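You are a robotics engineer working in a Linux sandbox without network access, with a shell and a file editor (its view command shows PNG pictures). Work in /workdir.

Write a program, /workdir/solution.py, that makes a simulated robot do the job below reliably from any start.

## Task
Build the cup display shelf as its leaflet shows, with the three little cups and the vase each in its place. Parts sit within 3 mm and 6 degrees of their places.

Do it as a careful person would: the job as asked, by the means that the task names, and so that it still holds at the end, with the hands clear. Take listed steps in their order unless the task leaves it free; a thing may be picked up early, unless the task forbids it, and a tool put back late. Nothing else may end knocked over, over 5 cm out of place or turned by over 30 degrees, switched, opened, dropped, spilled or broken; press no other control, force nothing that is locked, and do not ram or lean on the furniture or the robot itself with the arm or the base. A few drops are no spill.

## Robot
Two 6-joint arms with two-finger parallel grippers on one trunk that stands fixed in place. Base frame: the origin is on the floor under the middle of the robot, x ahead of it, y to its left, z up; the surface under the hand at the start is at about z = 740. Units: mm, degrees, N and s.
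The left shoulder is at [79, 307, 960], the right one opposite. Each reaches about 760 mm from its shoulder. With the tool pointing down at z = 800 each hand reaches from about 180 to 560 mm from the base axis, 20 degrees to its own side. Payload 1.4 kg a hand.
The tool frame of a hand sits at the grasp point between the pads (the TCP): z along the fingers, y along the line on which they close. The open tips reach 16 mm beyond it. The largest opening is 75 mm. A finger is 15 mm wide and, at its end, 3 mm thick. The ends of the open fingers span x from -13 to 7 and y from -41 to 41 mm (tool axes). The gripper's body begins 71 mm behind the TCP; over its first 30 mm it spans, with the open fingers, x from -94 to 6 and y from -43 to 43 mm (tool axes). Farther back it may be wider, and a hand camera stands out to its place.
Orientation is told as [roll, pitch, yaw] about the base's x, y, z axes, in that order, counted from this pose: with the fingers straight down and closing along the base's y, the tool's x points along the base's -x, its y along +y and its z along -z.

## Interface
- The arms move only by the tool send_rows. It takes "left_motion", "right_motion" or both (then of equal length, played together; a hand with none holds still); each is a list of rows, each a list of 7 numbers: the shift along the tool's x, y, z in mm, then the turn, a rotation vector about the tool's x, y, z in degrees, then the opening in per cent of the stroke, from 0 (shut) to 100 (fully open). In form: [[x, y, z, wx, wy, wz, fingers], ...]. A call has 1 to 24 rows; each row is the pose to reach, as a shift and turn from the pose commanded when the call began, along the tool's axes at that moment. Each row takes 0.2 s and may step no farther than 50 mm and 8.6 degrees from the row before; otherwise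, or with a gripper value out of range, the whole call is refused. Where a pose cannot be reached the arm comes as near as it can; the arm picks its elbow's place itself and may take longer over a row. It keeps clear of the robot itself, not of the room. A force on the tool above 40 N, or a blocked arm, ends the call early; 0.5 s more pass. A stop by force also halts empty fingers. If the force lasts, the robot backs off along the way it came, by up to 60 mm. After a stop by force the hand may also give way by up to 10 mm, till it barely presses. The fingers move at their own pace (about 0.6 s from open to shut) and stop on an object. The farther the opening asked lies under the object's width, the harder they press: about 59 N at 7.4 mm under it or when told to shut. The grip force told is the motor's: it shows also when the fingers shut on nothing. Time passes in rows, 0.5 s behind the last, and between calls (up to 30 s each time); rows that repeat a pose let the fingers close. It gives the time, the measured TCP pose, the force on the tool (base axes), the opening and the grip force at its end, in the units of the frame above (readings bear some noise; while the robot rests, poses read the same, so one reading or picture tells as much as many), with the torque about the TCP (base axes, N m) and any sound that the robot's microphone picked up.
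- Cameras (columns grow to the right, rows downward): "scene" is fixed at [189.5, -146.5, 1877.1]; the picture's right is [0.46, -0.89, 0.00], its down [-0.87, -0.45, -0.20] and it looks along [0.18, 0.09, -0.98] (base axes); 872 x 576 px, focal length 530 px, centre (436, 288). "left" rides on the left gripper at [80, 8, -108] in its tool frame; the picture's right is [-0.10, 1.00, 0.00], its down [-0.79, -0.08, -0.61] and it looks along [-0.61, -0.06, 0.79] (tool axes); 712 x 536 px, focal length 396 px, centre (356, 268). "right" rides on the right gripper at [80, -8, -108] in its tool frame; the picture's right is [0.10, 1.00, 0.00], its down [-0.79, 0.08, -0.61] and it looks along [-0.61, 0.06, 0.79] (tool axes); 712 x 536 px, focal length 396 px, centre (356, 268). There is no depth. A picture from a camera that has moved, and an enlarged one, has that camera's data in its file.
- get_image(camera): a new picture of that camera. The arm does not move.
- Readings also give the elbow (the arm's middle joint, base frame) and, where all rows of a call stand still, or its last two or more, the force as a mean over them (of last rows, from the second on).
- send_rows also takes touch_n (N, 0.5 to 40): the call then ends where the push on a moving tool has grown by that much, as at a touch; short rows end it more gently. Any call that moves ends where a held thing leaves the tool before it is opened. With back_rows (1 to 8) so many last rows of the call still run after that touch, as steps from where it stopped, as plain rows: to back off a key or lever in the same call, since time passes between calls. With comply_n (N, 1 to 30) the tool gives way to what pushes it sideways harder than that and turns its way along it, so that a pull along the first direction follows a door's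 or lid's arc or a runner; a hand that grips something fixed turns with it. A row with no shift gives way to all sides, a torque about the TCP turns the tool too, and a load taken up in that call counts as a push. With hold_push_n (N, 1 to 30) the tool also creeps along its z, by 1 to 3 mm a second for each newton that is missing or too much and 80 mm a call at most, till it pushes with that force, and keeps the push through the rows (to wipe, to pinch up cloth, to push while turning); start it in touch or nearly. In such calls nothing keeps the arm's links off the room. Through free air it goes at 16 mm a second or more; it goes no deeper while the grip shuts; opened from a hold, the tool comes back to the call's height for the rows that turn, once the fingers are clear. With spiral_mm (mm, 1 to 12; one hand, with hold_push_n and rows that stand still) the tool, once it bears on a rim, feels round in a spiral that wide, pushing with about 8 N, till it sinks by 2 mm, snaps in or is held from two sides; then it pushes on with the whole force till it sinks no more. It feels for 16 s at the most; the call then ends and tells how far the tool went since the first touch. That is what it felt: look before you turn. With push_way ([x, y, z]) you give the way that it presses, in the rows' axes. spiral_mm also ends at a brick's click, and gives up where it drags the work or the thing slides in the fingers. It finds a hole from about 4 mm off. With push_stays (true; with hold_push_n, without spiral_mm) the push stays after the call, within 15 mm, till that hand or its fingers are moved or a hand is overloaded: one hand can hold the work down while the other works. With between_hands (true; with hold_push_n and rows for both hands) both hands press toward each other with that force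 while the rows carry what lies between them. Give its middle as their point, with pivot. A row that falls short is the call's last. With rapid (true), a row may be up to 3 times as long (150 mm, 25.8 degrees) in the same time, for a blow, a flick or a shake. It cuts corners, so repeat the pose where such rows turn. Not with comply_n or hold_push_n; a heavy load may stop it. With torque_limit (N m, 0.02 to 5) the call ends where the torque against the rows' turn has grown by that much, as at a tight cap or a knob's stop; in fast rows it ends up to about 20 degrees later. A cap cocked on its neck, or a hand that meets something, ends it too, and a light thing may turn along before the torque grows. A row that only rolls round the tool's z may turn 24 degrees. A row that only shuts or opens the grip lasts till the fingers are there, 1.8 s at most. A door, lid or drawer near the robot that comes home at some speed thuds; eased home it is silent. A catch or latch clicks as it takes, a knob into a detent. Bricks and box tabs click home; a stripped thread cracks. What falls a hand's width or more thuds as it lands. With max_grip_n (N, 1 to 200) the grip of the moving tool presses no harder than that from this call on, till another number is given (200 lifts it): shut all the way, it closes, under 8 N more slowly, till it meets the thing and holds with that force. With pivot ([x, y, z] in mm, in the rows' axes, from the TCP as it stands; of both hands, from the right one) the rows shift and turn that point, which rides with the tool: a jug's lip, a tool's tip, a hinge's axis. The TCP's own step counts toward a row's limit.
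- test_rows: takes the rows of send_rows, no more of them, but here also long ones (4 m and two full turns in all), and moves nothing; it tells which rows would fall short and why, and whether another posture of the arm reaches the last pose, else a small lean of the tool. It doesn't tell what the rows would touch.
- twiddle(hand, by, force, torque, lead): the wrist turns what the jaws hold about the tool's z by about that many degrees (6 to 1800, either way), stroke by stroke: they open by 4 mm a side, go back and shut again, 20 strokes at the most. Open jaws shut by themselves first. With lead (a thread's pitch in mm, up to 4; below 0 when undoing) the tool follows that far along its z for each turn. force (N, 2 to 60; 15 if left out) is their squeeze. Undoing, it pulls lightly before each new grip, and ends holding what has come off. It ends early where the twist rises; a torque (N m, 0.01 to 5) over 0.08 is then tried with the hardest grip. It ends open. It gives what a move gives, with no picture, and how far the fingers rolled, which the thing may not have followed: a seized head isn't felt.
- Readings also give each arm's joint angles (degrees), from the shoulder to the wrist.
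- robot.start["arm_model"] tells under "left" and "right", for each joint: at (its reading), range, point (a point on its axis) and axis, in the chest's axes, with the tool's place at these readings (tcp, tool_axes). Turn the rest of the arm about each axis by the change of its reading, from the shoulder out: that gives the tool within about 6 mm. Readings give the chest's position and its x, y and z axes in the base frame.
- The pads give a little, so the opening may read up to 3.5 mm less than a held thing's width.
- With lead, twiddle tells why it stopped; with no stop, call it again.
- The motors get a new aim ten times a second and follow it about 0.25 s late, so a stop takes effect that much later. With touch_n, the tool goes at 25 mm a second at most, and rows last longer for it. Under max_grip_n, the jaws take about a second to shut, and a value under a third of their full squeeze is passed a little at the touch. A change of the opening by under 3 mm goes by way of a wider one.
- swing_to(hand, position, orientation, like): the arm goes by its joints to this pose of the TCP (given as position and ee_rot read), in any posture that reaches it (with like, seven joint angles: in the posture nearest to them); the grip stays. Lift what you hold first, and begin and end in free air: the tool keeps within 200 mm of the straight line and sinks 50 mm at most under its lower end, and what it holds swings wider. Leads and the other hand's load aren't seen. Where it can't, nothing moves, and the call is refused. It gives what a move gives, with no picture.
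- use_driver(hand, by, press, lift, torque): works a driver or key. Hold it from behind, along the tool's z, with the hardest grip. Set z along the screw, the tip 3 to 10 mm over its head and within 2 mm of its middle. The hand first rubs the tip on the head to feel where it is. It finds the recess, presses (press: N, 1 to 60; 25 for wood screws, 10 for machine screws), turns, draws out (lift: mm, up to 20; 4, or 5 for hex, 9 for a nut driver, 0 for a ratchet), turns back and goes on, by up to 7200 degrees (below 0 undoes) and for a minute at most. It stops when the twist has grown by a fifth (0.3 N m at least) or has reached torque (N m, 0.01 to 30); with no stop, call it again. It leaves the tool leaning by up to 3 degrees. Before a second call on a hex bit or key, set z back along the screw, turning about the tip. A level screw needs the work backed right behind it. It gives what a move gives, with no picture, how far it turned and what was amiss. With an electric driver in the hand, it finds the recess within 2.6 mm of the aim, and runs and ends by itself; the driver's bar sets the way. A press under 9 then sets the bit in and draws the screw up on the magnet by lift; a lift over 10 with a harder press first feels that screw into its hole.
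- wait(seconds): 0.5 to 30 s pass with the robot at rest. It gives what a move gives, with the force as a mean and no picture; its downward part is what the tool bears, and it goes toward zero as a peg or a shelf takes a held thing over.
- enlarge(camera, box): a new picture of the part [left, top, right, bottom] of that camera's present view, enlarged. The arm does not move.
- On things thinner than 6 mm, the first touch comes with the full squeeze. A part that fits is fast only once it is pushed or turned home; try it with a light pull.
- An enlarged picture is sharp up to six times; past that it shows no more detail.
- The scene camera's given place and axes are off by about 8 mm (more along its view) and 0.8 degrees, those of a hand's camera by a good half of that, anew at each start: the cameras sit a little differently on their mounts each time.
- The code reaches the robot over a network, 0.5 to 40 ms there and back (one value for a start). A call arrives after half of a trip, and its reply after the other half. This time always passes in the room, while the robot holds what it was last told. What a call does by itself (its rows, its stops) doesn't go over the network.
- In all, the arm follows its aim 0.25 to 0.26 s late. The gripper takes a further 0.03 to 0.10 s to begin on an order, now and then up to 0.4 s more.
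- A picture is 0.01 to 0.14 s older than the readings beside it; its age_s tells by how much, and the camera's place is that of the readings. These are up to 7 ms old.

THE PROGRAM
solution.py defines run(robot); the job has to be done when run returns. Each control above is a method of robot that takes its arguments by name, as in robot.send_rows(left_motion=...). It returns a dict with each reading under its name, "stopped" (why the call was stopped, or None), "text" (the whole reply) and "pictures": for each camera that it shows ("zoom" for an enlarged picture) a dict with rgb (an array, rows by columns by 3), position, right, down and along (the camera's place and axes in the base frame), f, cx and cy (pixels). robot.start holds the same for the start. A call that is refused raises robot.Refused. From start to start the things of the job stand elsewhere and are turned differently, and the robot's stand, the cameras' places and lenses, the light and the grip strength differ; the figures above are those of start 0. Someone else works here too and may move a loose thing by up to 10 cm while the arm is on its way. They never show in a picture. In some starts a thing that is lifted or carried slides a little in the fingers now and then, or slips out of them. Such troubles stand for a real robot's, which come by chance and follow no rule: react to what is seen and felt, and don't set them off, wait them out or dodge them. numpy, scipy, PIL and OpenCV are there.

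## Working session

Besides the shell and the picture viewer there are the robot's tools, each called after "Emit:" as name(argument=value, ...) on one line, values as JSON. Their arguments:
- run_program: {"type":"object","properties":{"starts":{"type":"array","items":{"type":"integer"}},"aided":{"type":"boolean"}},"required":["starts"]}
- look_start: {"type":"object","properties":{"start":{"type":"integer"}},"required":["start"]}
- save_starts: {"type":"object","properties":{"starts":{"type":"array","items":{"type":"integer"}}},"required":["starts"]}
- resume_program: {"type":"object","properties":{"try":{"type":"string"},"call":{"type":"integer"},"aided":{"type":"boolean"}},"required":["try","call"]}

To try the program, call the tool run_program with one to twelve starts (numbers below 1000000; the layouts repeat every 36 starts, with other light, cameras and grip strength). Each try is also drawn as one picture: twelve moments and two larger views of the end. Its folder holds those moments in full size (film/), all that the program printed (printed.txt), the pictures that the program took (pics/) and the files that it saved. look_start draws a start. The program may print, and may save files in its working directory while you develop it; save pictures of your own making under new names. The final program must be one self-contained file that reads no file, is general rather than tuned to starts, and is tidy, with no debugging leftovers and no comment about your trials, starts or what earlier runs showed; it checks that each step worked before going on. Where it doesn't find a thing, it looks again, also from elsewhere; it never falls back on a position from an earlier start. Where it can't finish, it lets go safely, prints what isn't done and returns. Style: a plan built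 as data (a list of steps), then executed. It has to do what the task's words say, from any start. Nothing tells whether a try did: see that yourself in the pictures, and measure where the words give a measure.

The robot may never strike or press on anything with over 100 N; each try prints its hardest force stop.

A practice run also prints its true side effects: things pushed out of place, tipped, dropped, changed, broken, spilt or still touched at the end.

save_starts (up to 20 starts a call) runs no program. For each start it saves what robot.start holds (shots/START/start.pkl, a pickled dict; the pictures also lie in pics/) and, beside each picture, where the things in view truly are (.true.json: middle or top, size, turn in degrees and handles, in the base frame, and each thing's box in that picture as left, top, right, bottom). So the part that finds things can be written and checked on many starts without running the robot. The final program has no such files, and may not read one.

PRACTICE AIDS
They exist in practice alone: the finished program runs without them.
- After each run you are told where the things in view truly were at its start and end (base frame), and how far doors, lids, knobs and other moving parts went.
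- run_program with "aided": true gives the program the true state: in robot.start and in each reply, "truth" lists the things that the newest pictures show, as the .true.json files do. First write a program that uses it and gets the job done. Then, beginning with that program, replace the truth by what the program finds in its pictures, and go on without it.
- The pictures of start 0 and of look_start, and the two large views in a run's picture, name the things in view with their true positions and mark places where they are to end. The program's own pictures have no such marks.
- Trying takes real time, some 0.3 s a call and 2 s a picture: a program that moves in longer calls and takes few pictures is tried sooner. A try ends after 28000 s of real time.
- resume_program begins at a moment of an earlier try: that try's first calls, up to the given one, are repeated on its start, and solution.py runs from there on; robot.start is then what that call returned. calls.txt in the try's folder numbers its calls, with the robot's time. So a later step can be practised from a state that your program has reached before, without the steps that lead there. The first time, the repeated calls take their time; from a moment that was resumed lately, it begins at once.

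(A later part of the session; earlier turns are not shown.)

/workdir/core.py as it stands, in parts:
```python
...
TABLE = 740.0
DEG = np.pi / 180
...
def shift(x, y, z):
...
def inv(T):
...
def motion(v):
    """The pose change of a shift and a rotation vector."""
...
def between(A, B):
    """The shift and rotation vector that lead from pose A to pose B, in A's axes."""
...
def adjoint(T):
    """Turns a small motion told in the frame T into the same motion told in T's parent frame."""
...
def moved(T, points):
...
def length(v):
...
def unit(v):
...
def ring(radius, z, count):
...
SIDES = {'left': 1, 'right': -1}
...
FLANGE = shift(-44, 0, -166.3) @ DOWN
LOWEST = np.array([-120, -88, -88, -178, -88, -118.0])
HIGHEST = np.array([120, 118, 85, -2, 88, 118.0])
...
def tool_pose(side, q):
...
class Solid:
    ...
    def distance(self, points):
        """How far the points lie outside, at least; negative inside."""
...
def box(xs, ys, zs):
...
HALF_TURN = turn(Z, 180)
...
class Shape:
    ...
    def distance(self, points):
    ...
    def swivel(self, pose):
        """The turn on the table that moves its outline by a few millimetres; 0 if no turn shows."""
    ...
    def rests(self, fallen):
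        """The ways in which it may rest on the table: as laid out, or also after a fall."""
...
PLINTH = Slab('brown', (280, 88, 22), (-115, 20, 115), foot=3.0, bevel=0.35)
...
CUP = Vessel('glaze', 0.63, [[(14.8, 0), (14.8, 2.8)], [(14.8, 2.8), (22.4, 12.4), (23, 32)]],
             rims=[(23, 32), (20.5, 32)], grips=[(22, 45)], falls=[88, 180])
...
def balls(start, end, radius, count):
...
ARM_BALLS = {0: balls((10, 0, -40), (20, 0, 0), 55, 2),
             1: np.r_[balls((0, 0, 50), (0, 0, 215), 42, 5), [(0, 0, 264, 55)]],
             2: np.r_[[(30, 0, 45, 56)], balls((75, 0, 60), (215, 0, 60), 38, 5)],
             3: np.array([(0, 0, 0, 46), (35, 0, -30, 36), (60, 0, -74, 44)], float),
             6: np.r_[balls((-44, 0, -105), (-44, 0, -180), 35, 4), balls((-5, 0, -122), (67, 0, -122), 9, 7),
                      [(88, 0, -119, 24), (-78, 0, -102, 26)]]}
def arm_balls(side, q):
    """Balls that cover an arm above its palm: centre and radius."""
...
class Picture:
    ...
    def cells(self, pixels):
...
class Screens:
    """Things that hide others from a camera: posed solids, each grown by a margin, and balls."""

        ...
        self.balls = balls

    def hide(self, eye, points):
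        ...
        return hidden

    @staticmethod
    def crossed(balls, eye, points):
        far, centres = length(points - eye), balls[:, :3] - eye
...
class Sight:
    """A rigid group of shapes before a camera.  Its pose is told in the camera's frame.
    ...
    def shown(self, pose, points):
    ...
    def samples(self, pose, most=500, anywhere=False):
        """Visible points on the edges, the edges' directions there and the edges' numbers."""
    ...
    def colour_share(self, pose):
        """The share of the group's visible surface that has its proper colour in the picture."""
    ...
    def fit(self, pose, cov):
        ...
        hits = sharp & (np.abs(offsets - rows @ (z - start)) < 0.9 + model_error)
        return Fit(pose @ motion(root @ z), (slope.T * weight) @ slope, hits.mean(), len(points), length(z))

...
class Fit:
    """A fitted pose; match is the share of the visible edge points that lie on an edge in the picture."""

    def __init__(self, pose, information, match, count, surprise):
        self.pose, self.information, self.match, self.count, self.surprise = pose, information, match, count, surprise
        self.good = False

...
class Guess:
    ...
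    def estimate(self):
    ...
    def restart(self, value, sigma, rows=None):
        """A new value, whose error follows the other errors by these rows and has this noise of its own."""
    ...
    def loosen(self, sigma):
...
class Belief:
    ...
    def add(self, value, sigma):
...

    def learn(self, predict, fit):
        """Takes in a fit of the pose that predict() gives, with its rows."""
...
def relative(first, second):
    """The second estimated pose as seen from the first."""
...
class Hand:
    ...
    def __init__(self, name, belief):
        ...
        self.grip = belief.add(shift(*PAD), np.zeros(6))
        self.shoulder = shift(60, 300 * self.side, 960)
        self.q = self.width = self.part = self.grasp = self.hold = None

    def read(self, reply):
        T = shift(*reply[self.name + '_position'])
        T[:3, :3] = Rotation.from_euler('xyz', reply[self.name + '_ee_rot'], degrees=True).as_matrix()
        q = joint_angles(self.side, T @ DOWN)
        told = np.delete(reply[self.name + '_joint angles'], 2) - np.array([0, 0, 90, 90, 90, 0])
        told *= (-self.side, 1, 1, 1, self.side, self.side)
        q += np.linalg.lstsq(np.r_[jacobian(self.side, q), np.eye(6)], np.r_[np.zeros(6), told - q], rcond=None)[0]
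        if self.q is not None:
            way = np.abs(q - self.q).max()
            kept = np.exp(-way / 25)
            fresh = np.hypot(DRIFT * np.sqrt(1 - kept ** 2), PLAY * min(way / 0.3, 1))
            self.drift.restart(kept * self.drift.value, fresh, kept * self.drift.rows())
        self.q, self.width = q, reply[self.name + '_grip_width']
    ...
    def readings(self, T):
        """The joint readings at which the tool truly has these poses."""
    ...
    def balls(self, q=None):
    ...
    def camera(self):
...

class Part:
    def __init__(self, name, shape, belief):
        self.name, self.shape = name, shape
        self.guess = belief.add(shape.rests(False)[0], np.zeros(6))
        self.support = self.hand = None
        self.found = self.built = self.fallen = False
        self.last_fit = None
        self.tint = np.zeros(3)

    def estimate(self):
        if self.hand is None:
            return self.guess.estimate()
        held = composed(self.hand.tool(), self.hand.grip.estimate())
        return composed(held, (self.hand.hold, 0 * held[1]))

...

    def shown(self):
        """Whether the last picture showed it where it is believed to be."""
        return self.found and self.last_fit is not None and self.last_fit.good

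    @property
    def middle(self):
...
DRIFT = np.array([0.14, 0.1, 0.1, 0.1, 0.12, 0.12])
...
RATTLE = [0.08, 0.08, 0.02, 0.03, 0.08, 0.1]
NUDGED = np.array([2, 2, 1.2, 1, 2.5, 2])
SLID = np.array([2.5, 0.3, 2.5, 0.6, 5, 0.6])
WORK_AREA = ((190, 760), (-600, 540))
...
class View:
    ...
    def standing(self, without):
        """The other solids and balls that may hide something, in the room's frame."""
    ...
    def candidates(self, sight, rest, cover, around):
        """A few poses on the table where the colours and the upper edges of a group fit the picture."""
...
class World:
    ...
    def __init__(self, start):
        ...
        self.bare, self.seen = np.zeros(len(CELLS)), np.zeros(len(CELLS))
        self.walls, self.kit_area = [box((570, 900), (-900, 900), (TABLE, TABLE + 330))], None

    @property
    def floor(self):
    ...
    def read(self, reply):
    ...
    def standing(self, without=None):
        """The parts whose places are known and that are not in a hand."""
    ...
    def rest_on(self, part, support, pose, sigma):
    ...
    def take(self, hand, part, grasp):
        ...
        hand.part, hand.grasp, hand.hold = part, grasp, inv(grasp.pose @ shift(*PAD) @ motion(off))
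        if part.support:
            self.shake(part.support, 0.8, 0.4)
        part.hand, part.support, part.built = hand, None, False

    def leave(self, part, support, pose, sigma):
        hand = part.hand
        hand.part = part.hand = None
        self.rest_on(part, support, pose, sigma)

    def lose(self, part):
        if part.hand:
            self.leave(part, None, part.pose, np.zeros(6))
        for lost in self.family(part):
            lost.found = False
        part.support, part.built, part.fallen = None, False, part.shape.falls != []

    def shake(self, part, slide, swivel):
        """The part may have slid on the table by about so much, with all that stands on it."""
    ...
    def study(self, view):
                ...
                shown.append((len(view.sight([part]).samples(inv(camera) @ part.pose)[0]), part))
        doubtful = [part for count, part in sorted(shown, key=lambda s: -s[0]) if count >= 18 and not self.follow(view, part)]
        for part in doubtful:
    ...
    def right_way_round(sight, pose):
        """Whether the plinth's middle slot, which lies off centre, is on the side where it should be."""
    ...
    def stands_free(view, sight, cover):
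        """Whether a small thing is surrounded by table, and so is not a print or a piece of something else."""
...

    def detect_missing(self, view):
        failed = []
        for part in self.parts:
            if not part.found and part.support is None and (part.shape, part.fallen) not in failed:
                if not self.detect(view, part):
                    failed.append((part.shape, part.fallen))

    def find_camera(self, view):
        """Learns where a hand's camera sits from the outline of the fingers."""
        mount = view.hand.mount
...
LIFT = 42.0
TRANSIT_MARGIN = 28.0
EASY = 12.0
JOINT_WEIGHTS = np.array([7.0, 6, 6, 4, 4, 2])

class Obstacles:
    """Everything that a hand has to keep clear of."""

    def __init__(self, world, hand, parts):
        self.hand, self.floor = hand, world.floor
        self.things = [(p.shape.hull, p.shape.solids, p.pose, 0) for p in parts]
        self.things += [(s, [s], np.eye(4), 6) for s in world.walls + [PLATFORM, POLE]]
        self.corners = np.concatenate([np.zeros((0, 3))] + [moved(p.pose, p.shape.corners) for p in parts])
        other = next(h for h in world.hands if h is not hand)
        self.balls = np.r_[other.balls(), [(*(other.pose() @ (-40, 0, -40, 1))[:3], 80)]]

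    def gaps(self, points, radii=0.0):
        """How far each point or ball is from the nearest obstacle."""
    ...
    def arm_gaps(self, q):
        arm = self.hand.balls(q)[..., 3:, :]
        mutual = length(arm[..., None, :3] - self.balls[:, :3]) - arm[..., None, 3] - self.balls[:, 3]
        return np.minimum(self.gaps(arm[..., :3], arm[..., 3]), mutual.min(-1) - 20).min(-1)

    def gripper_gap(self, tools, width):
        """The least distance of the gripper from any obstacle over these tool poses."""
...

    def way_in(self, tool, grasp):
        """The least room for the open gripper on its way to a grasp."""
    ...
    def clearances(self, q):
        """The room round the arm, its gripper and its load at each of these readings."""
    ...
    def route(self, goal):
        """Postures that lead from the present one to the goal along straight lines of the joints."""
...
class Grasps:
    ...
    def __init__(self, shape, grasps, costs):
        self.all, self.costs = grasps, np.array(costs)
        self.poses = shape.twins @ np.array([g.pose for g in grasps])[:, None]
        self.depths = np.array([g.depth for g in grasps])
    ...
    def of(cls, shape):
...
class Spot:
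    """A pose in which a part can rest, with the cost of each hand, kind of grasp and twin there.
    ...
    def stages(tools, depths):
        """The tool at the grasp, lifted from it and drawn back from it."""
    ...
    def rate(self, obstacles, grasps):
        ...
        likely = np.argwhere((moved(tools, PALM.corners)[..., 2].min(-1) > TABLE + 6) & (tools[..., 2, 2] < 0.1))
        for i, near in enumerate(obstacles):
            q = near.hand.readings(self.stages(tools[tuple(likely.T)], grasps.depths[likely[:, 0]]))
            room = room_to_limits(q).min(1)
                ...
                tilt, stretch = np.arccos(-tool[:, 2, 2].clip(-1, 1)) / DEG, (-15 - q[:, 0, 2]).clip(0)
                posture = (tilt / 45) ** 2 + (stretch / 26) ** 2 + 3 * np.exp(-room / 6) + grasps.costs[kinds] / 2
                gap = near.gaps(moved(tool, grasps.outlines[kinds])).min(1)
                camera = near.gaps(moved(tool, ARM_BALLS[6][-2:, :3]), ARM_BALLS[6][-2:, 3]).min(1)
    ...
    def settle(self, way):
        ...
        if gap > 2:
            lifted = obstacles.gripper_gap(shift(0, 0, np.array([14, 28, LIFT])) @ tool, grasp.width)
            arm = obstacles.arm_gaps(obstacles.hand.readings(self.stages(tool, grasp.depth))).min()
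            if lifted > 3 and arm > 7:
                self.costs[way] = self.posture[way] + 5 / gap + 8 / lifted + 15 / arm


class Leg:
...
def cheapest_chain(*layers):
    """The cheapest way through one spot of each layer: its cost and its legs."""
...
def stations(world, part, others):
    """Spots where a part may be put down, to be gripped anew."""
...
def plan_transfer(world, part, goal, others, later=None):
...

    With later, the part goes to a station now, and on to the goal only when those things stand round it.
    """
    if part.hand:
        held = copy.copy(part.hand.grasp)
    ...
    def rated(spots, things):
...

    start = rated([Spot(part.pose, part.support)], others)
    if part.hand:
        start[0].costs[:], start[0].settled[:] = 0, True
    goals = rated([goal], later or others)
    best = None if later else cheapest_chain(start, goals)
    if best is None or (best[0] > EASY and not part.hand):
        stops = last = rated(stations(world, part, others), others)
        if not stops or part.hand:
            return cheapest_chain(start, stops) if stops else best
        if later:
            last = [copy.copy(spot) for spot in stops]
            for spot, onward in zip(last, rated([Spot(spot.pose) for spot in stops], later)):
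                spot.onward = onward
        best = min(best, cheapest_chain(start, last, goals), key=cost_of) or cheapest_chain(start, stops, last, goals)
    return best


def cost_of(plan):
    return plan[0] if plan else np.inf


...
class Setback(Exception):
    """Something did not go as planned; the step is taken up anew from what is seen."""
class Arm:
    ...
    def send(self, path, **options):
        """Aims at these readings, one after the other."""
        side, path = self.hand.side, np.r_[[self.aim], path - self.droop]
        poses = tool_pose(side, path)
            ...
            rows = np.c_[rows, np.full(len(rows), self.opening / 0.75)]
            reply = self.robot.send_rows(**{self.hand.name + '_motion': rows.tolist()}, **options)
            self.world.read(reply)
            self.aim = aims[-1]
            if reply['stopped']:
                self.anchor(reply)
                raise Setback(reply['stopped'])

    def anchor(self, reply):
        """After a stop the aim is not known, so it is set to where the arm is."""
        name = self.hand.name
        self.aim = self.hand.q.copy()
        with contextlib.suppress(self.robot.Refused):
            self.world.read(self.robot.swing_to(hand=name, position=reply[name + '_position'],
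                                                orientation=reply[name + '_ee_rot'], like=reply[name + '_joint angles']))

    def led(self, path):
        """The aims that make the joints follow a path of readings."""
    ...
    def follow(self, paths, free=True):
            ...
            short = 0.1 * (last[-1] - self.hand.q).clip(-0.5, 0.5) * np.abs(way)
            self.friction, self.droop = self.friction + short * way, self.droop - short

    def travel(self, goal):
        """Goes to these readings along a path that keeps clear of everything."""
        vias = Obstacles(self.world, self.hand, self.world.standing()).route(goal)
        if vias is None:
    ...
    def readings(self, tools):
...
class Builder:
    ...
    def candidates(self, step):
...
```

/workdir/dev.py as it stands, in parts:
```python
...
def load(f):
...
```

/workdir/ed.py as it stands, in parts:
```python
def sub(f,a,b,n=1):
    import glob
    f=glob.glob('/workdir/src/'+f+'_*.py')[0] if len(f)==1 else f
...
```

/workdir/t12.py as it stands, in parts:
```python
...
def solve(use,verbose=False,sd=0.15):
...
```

View /tmp/m.png

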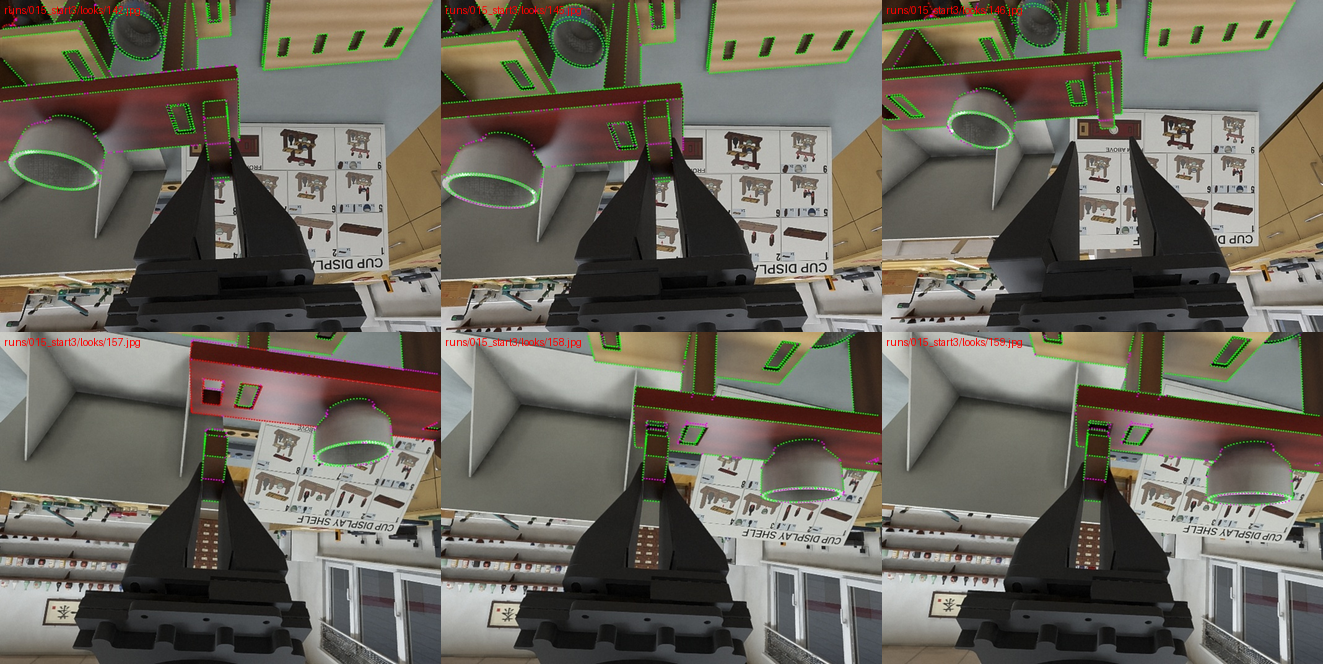

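```bash
cd /workdir && export OMP_NUM_THREADS=1 && cat > /tmp/x.py <<'E'
import sys; sys.path.insert(0,'/workdir')
from dev import *
from core import *
M=[json.loads(l) for l in open('/workdir/runs/015_start0/moves.txt')]
T=[m for m in M if m[0]=='travel']
bad=[i for i,m in enumerate(T) if np.abs(np.array(m[5])-m[6]).max()>1.9]
for m in T[bad[0]-1:bad[0]+4]: print(m[1],np.array(m[4]).round(),np.array(m[5]).round(),np.array(m[6])-m[5],tool_pose(SIDES[m[1]],np.array(m[5]))[:3,3].round())
import glob
Q=np.array([m[5] for f in glob.glob('/workdir/runs/015_start*/moves.txt') for m in map(json.loads,open(f)) if np.abs(np.array(m[5])-m[6]).max()<1.5])
print(Q.min(0),Q.max(0))
m=T[bad[0]]; q=np.array(m[5]); print(arm_balls(1,q).round()[7:])
w,h=load('/workdir/runs/015_start0/looks/115.pkl'); print([x.q for x in w.hands],Obstacles(w,h,w.standing()).clearances(np.linspace(m[4],m[5],8)))
E
python /tmp/x.py; python - <<'E'
import pickle
st=pickle.load(open('/workdir/shots/0/start.pkl','rb'))
for j in st['arm_model']['left']['joints'] if 'joints' in st['arm_model']['left'] else st['arm_model']['left']: print(j)
E
```

```text
left [-24. -25.  29. -14. -12.  31.] [-20.  22. -25. -11.   5. -43.] [-0.01 -0.53  0.42 -0.26 -0.27  0.27] [ 440.  213. 1040.]
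left [-20.  21. -24. -12.   5. -42.] [  4. -55.  47. -16.   4. -40.] [-1.55  2.09 -2.02  0.37 -0.59  1.44] [160. 347. 972.]
left [  2. -53.  45. -16.   4. -39.] [ 11.  27. -30. -12.  -3. -98.] [ 0.22  2.02 -3.5   1.72 -0.51  0.38] [ 495.  420. 1038.]
left [ 11.  29. -33. -10.  -4. -98.] [ 47.   3.  -2.  -9.  -0. -64.] [-0.46  0.92 -1.28  1.07 -0.22  0.84] [ 232.  538. 1036.]
left [ 46.   4.  -3.  -7.  -1. -63.] [ 34.  34. -29. -20. -13. -93.] [-0.19  1.15 -1.93  1.4  -0.16  0.45] [459. 575. 981.]
[ -72.17  -56.15  -59.59 -114.22  -63.08 -110.28] [ 66.52  69.73  59.4   -7.17  55.45 106.78]
[[-135.  287. 1112.   55.]
 [-111.  289. 1161.   56.]
 [ -69.  292. 1181.   38.]
 [ -34.  294. 1186.   38.]
 [   1.  296. 1190.   38.]
 [  35.  298. 1195.   38.]
 [  70.  301. 1199.   38.]
 [ 100.  303. 1203.   46.]
 [ 143.  305. 1189.   36.]
 [ 184.  308. 1159.   44.]
 [ 152.  311. 1079.   35.]
 [ 143.  308. 1102.   35.]
 [ 133.  306. 1125.   35.]
 [ 123.  303. 1148.   35.]
 [ 116.  332. 1085.    9.]
 [ 107.  339. 1082.    9.]
 [  98.  346. 1078.    9.]
 [  89.  353. 1075.    9.]
 [  79.  360. 1072.    9.]
 [  70.  368. 1069.    9.]
 [  61.  375. 1066.    9.]
 [  46.  387. 1058.   24.]
 [ 180.  291. 1085.   26.]]
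[array([  2.12, -52.69,  45.37, -15.5 ,   3.81, -38.51]), array([-59.87,  -9.76,   9.73, -14.99,   0.02,   0.14])] [60. 60. 60. 60. 60. 60. 60. 60.]
at
range
point
axis
slides
tcp
tool_axes
```

```bash
cd /workdir && export OMP_NUM_THREADS=1 && python - <<'E'
from ed import sub
sub('a',"LOWEST = np.array([-120, -88,","LOWEST = np.array([-120, -42,")
sub('d','''    def learn(self, predict, fit):''','''    def fix(self, rows):
        """Takes these errors to be nought from now on."""
        mixed = self.cov @ rows.T
        self.cov = self.cov - mixed @ np.linalg.solve(self.spread(rows), mixed.T)

    def learn(self, predict, fit):''')
# ---- world
sub('e','''        self.shoulder = shift(60, 300 * self.side, 960)
''','''        self.shoulder = shift(60, 300 * self.side, 960)
        self.parking = np.array([60.0 * self.side, -10, 10, -15, 0, 0])
''')
sub('e','''class Part:
    def __init__(self, name, shape, belief):
        self.name, self.shape = name, shape
        self.guess = belief.add(shape.rests(False)[0], np.zeros(6))
        self.support = self.hand = None
        self.found = self.built = self.fallen = False
        self.last_fit = None
''','''class Part:
    """A part of the kit.

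    confirmed: a picture has shown it since it was last in question; missed_at: where it went missing;
    haunts: the supports, and the places on them, that it last came from and was bound for.
    """

    def __init__(self, name, shape, belief):
        self.name, self.shape = name, shape
        self.guess = belief.add(shape.rests(False)[0], np.zeros(6))
        self.support = self.hand = self.last_fit = self.missed_at = None
        self.found = self.confirmed = self.built = self.fallen = False
        self.haunts = []
''')
sub('e','''    def shown(self):
        """Whether the last picture showed it where it is believed to be."""
        return self.found and self.last_fit is not None and self.last_fit.good

''','')
sub('e','''NUDGED = np.array([2, 2, 1.2, 1, 2.5, 2])
''','''NUDGED = np.array([2.5, 2.5, 0.1, 0.1, 0.1, 0])
UNSEATED = np.array([1, 1, 2, 1.5, 2.5, 1])
TUMBLED = np.array([8, 8, 10, 8, 8, 8])
''')
sub('e','''        self.walls, self.kit_area = [box((570, 900), (-900, 900), (TABLE, TABLE + 330))], None
''','''        self.walls, self.kit_area = [box((570, 900), (-900, 900), (TABLE, TABLE + 330))], None
        self.failures = []
''')
sub('e','''    def read(self, reply):
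        for hand in self.hands:
            hand.read(reply)
''','''    def read(self, reply):
        self.reply = reply
        for hand in self.hands:
            hand.read(reply)
            if hand.part and hand.width < 0.4 * hand.grasp.width:
                self.lose(hand.part)

    def fix_frame(self):
        """Ties the frame to the arms' bases, since no picture can tell a shift of everything at once."""
        left, right = [hand.base.rows() for hand in self.hands]
        self.belief.fix(np.array([left[X], right[X], left[Y] + right[Y]]))
''')
sub('e','''        if part.support:
            self.shake(part.support, 0.8, 0.4)
        part.hand,''','''        part.haunts = []
        if part.support:
            part.haunts.append((part.support, inv(part.support.pose) @ part.pose))
            self.shake(part.support, 0.8, 0.4)
        part.hand,''')
sub('e','''        hand.part = part.hand = None
        self.rest_on(part, support, pose, sigma)
''','''        hand.part = part.hand = None
        part.confirmed = False
        self.rest_on(part, support, pose, sigma)
''')
sub('e','''        for lost in self.family(part):
            lost.found = False
        part.support, part.built, part.fallen = None, False, part.shape.falls != []
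''','''        for lost in self.family(part):
            lost.found = lost.confirmed = False
        part.support, part.built, part.missed_at = None, False, part.middle
        part.fallen |= fallen and part not in (self.plinth, self.holder)
''')
sub('e','''    def lose(self, part):
''','''    def lose(self, part, fallen=True):
''')
s=open('src/e_world.py').read()
a=s.index("        doubtful = [part for count"); b=s.index("    @staticmethod\n    def right_way_round")
s=s[:a]+'''        doubtful = [part for count, part in sorted(shown, key=lambda s: -s[0]) if count >= 18]
        for _ in range(2):
            doubtful = [part for part in doubtful if not self.follow(view, part, 0.88 if part.hand else part.shape.usual)]
        for part in doubtful:
            if part.found and part.last_fit and not part.last_fit.good:
                self.doubt(view, part)

    def follow(self, view, part, least, count=0):
        """Fits a part where it is believed to be; tells whether it matches so well, at so many points."""
        def predict():
            return relative(view.camera(), part.estimate())

        pose, rows = predict()
        sight = view.sight([part])
        fit = part.last_fit = sight.fit(pose, self.belief.spread(rows))
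        if fit is None or fit.match < least or fit.count < count:
            return False
        fit.good = part.confirmed = True
        self.belief.learn(predict, fit)
        if part.shape is CUP:
            wall = np.r_[ring(22.8, 24, 24), ring(21.8, 32, 24)]
            pixels = view.picture.pixels(moved(fit.pose, wall[sight.shown(fit.pose, wall)]))
            hues = view.picture.hues[view.picture.cells(pixels)][:, :2]
            part.tint += np.r_[hues.sum(0), len(hues)] * (view.picture.f / fit.pose[2, 3]) ** 2
        return True

    def suspects(self, view, part):
        """The guesses that may be off where a part fits badly: by how much, and what a better fit has to gain."""
        if part.hand:
            return [(part.hand.grip, scale * SLID, 0.08) for scale in (1, 3)]
        suspects = []
        if view.hand and not any(p.last_fit and p.last_fit.good for p in self.standing()):
            suspects.append((view.hand.drift, 4 * DRIFT, 0.15))
        if part.support and part.shape.profile is not None:
            suspects += [(part.guess, scale * NUDGED, 0.15) for scale in (1, 3)]
        elif part.support and part.last_fit.match < 0.55:
            suspects += [(part.guess, scale * UNSEATED, 0.25) for scale in (1, 3)]
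        return suspects

    def doubt(self, view, part):
        """A part does not show well where it should.  It may have been moved, or only be hard to see."""
        fit, usual = part.last_fit, part.shape.usual
        for guess, sigma, gain in self.suspects(view, part) if fit.count > 50 else ():
            before = self.belief.cov.copy()
            guess.loosen(sigma)
            if self.follow(view, part, max(fit.match + gain, usual)):
                return
            self.belief.cov = before
        loose = part.support is None and part.hand is None
        if loose and self.detect(view, part, part.middle, fit.match + 0.12):
            return
        if not self.follow(view, part, max(usual - 0.15, 0.54)) and loose and fit.match < 0.45:
            unhidden = len(Sight(view.picture, [(part.shape, np.eye(4))]).samples(fit.pose)[0])
            if fit.count > max(45, 0.7 * unhidden) and (part.shape is CUP or view.sight([part]).colour_share(fit.pose) < 0.7):
                self.lose(part, fallen=False)

    def detect(self, view, part, around=None, least=0.0, tumbled=False):
        """Looks for a part on the table, anywhere or around a place; tells whether it was found.

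        tumbled: it may also lie askew or on top of something.
        """
        family, shape = self.family(part), part.shape
        sight, cover = view.sight(family), view.cover(self.parts if tumbled else family)
        if tumbled:
            sight.around = Screens(*view.standing(self.parts))
        poses = [pose for rest in shape.rests(part.fallen) for pose in view.candidates(sight, rest, cover, around)]
        results = []
        for pose in poses + [pose @ HALF_TURN for pose in poses if len(shape.twins) == 1]:
            sight.stand = pose
            fit = self.first_fit(view, sight, tumbled)
            if (fit and fit.match - 0.35 * max(0.85 - sight.colour_share(fit.pose), 0) > max(shape.usual + 0.04, least)
                    and self.has_room(family, view.camera()[0] @ fit.pose if tumbled else pose)
                    and (tumbled or self.stands_free(view, sight, cover))
                    and (shape is not PLINTH or self.right_way_round(sight, fit.pose))):
                results.append((fit.match, pose, fit))
        if not results:
            return False
        _, pose, fit = max(results, key=lambda r: r[0])
        change = pose @ inv(part.pose)
        for p in family:
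            p.guess.value, p.found = change @ p.guess.value, True
        if len(family) == 1:
            upright = [0, 0, *shape.wobble, 0] if pose[2, 2] > 0.9 else [0.5, 0.5, 0.5, 1, 1, 1]
            part.guess.restart(pose, TUMBLED if tumbled else upright)
        part.tint = np.zeros(3)
        self.shake(part, 40, 5 * shape.swivel(pose))
        self.belief.learn(lambda: relative(view.camera(), part.estimate()), fit)
        for p in family:
            self.follow(view, p, p.shape.usual - 0.05)
        return True

    def first_fit(self, view, sight, tumbled):
        """Fits a group at a place where it might stand; None unless most of it is in view."""
        (camera, rows), pose, shape = view.camera(), sight.stand, sight.group[0][0]
        level = adjoint(inv(pose) @ shift(*pose[:3, 3]))
        spread = level.T @ self.belief.spread(adjoint(inv(pose) @ camera) @ rows) @ level
        spread[[0, 1, 5]] = spread[:, [0, 1, 5]] = 0
        spread = level @ (spread + np.diag(np.square(TUMBLED if tumbled else [3, 3, 0, 0, 0, shape.swivel(pose)]))) @ level.T
        fit = sight.fit(inv(camera) @ pose, spread + np.diag(np.square([0, 0, *shape.wobble, 0])))
        if fit and fit.match > shape.usual:
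            whole = Sight(view.picture, sight.group).samples(fit.pose, anywhere=True)[0]
            return fit if fit.count > np.clip(0.72 * len(whole), 24, 240) else None

    def has_room(self, family, pose):
        """Whether a part at this pose would be clear of the table and of all that is known."""
        shape = family[0].shape
        points = moved(pose, np.r_[shape.skin, [shape.centre]])
        others = [(p.shape, p.pose) for p in self.standing() if p not in family]
        others += [(wall, np.eye(4)) for wall in self.walls if self.kit_area]
        return points[:, 2].min() > TABLE - 5 and all(thing.distance(moved(inv(T), points)).min() > -5 for thing, T in others)

    def recall(self, view, part):
        """Looks for a lost part at the place that it came from, and at the one that it was bound for."""
        for support, local in part.haunts:
            self.rest_on(part, support, support.pose @ local, UNSEATED if part.shape.profile is None else 2 * NUDGED)
            if support.found and self.follow(view, part, max(part.shape.usual, 0.65), count=60):
                part.found = True
                return True
            part.support = None
        return False

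'''+s[b:]
a=s.index("    def detect_missing"); b=s.index("    def find_camera")
s=s[:a]+'''    def detect_missing(self, view):
        failed = []
        for part in self.parts:
            if not part.found and part.support is None and (part.fallen or part.shape not in failed):
                if not (self.recall(view, part) or self.detect(view, part)
                        or part.fallen and self.detect(view, part, part.missed_at, 0.72, tumbled=True)):
                    failed.append(part.shape)

'''+s[b:]
open('src/e_world.py','w').write(s)
sub('c','''        return Fit(pose @ motion(root @ z), (slope.T * weight) @ slope, hits.mean(), len(points), length(z))''',
'''        return Fit(pose @ motion(root @ z), (slope.T * weight) @ slope, hits.mean() * (length(z) < 5.5), len(points))''')
sub('c','''    """A fitted pose; match is the share of the visible edge points that lie on an edge in the picture."""

    def __init__(self, pose, information, match, count, surprise):
        self.pose, self.information, self.match, self.count, self.surprise = pose, information, match, count, surprise
''','''    """A fitted pose.

    match is the share of the visible edge points that lie on an edge in the picture, or 0 if the pose is unlikely.
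    """

    def __init__(self, pose, information, match, count):
        self.pose, self.information, self.match, self.count = pose, information, match, count
''')
# ---- plan
sub('f',"EASY = 12.0","EASY = 9.0")
sub('f','''    """Everything that a hand has to keep clear of."""

    def __init__(self, world, hand, parts):
        self.hand, self.floor = hand, world.floor
''','''    """Everything that a hand has to keep clear of: with the other hand parked, or where it is now."""

    def __init__(self, world, hand, parts, now=False):
        self.hand, self.floor, self.failures = hand, world.floor, world.failures
''')
sub('f','''        other = next(h for h in world.hands if h is not hand)
        self.balls = np.r_[other.balls(), [(*(other.pose() @ (-40, 0, -40, 1))[:3], 80)]]
''','''        self.screens = Screens([(s, p.pose, -1) for p in parts for s in p.shape.solids])
        other = next(h for h in world.hands if h is not hand)
        q = other.q if now else other.parking
        self.balls = np.r_[other.balls(q), [(*(other.pose(q) @ (-40, 0, -40, 1))[:3], 80)]]
''')
sub('f','''        arm = self.hand.balls(q)[..., 3:, :]
        mutual = length(arm[..., None, :3] - self.balls[:, :3]) - arm[..., None, 3] - self.balls[:, 3]
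        return np.minimum(self.gaps(arm[..., :3], arm[..., 3]), mutual.min(-1) - 20).min(-1)
''','''        arm = self.hand.balls(q)
        mutual, own = ball_gap(arm[..., 3:, :], self.balls), ball_gap(arm[..., 17:, :], arm[..., :6, :])
        return np.min([self.gaps(arm[..., 3:, :3], arm[..., 3:, 3]).min(-1), mutual - 20, own - 45], 0)
''')
sub('f','''class Obstacles:
''','''def ball_gap(these, those):
    these, those = these[..., None, :], those[..., None, :, :]
    return (length(these[..., :3] - those[..., :3]) - these[..., 3] - those[..., 3]).min((-1, -2))


class Obstacles:
''')
sub('f','''    def way_in(self, tool, grasp):''','''    def misgiving(self, tools):
        """A cost for tool poses that are like one at which something went wrong before."""
        cost = np.zeros(len(tools))
        for failed in self.failures:
            cost += EASY * np.exp(-(length(between(failed, tools)) / 20) ** 2)
        return cost

    def way_in(self, tool, grasp):''')
sub('f','''        self.all, self.costs = grasps, np.array(costs)
''','''        self.shape, self.all, self.costs = shape, grasps, np.array(costs)
''')
sub('f','''        for i, near in enumerate(obstacles):
            q = near''','''        if obstacles[0].gaps(moved(shift(0, 0, LIFT) @ self.pose, grasps.shape.skin)).min() < 2:
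            return self
        for i, near in enumerate(obstacles):
            q = near''')
sub('f','''                posture = (tilt / 45) ** 2 + (stretch / 26) ** 2 + 3 * np.exp(-room / 6) + grasps.costs[kinds] / 2
''','''                gaze = np.arcsin(unit((tool @ near.hand.mount.value - tool)[:, :3, 3])[:, 2]) / DEG
                posture = (tilt / 45) ** 2 + (stretch / 26) ** 2 + ((40 - gaze).clip(0) / 20) ** 2 + 3 * np.exp(-room / 6)
                posture += grasps.costs[kinds] / 2 + near.misgiving(tool)
''')
sub('f','''            lifted = obstacles.gripper_gap(shift(0, 0, np.array([14, 28, LIFT])) @ tool, grasp.width)
            arm = obstacles.arm_gaps(obstacles.hand.readings(self.stages(tool, grasp.depth))).min()
            if lifted > 3 and arm > 7:
                self.costs[way] = self.posture[way] + 5 / gap + 8 / lifted + 15 / arm
''','''            shut = obstacles.gripper_gap(shift(0, 0, np.linspace(0, LIFT, 5)) @ tool, grasp.width)
            arm = obstacles.arm_gaps(obstacles.hand.readings(self.stages(tool, grasp.depth))).min()
            if shut > 2 and arm > 7:
                eye = (tool @ obstacles.hand.mount.value)[:3, 3]
                hidden = obstacles.screens.hide(eye, moved(self.pose, self.grasps.shape.core[::3])).mean()
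                self.costs[way] = self.posture[way] + 5 / gap + 5 / shut + 15 / arm + 4 * hidden ** 2
''')
s=open('src/f_plan.py').read()
a=s.index("    start = rated([Spot(part.pose"); b=s.index("def cost_of")
s=s[:a]+'''    start = rated([Spot(part.pose, part.support)], others)
    if part.hand:
        start[0].costs[:], start[0].settled[:] = 0, True
    goals = rated([goal], later or others) if goal else None
    direct = cheapest_chain(start, goals) if goal and not later else None
    if cost_of(direct) <= EASY:
        return direct
    stops = last = rated(stations(world, part, others), others)
    if not stops:
        return direct
    if part.hand:
        return cheapest_chain(start, stops) or direct
    if later:
        last = [copy.copy(spot) for spot in stops]
        for spot, onward in zip(last, rated([Spot(spot.pose) for spot in stops], later)):
            spot.onward = onward
    return min(direct, cheapest_chain(start, last, goals), key=cost_of) or cheapest_chain(start, stops, last, goals)


'''+s[b:]
s=s.replace('''    With later, the part goes to a station now, and on to the goal only when those things stand round it.
''','''    With later, the part goes to a station now, and on to the goal only when those things stand round it.
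    A part that is already held goes to a station if there is no goal, or no easy way to it.
''')
open('src/f_plan.py','w').write(s)
# ---- arm
sub('g','''            reply = self.robot.send_rows(**{self.hand.name + '_motion': rows.tolist()}, **options)
            self.world.read(reply)
            self.aim = aims[-1]
            if reply['stopped']:
                self.anchor(reply)
                raise Setback(reply['stopped'])

    def anchor(self, reply):
        """After a stop the aim is not known, so it is set to where the arm is."""
        name = self.hand.name
''','''            try:
                reply = self.robot.send_rows(**{self.hand.name + '_motion': rows.tolist()}, **options)
            except self.robot.Refused as refusal:
                raise Setback(str(refusal)) from refusal
            self.world.read(reply)
            self.aim = aims[-1]
            if reply['stopped'] or 'out of reach' in reply['text']:
                self.anchor()
                raise Setback(reply['stopped'] or 'the arm falls short')
            if self.hand.part is not held:
                raise Setback('it has slipped out')

    def anchor(self):
        """After a stop the aim is not known, so it is set to where the arm is."""
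        name, reply = self.hand.name, self.world.reply
''')
sub('g','''        side, path = self.hand.side, np.r_''','''        side, held, path = self.hand.side, self.hand.part, np.r_''')
sub('g','''            self.friction, self.droop = self.friction + short * way, self.droop - short
''','''            self.friction, self.droop = self.friction + short * way, self.droop - short
        else:
            self.hand.drift.loosen(0.7 * DRIFT)
''')
sub('g',"self.world.standing()).route(goal)","self.world.standing(), now=True).route(goal)")
E
grep -n "arm\[..., 17" src/f_plan.py; python - <<'E'
import sys; sys.path.insert(0,'/workdir')
import core as c
print({j:len(b) for j,b in c.ARM_BALLS.items()})
E
```

```text
46:        mutual, own = ball_gap(arm[..., 3:, :], self.balls), ball_gap(arm[..., 17:, :], arm[..., :6, :])
{0: 2, 1: 6, 2: 6, 3: 3, 6: 13}
```

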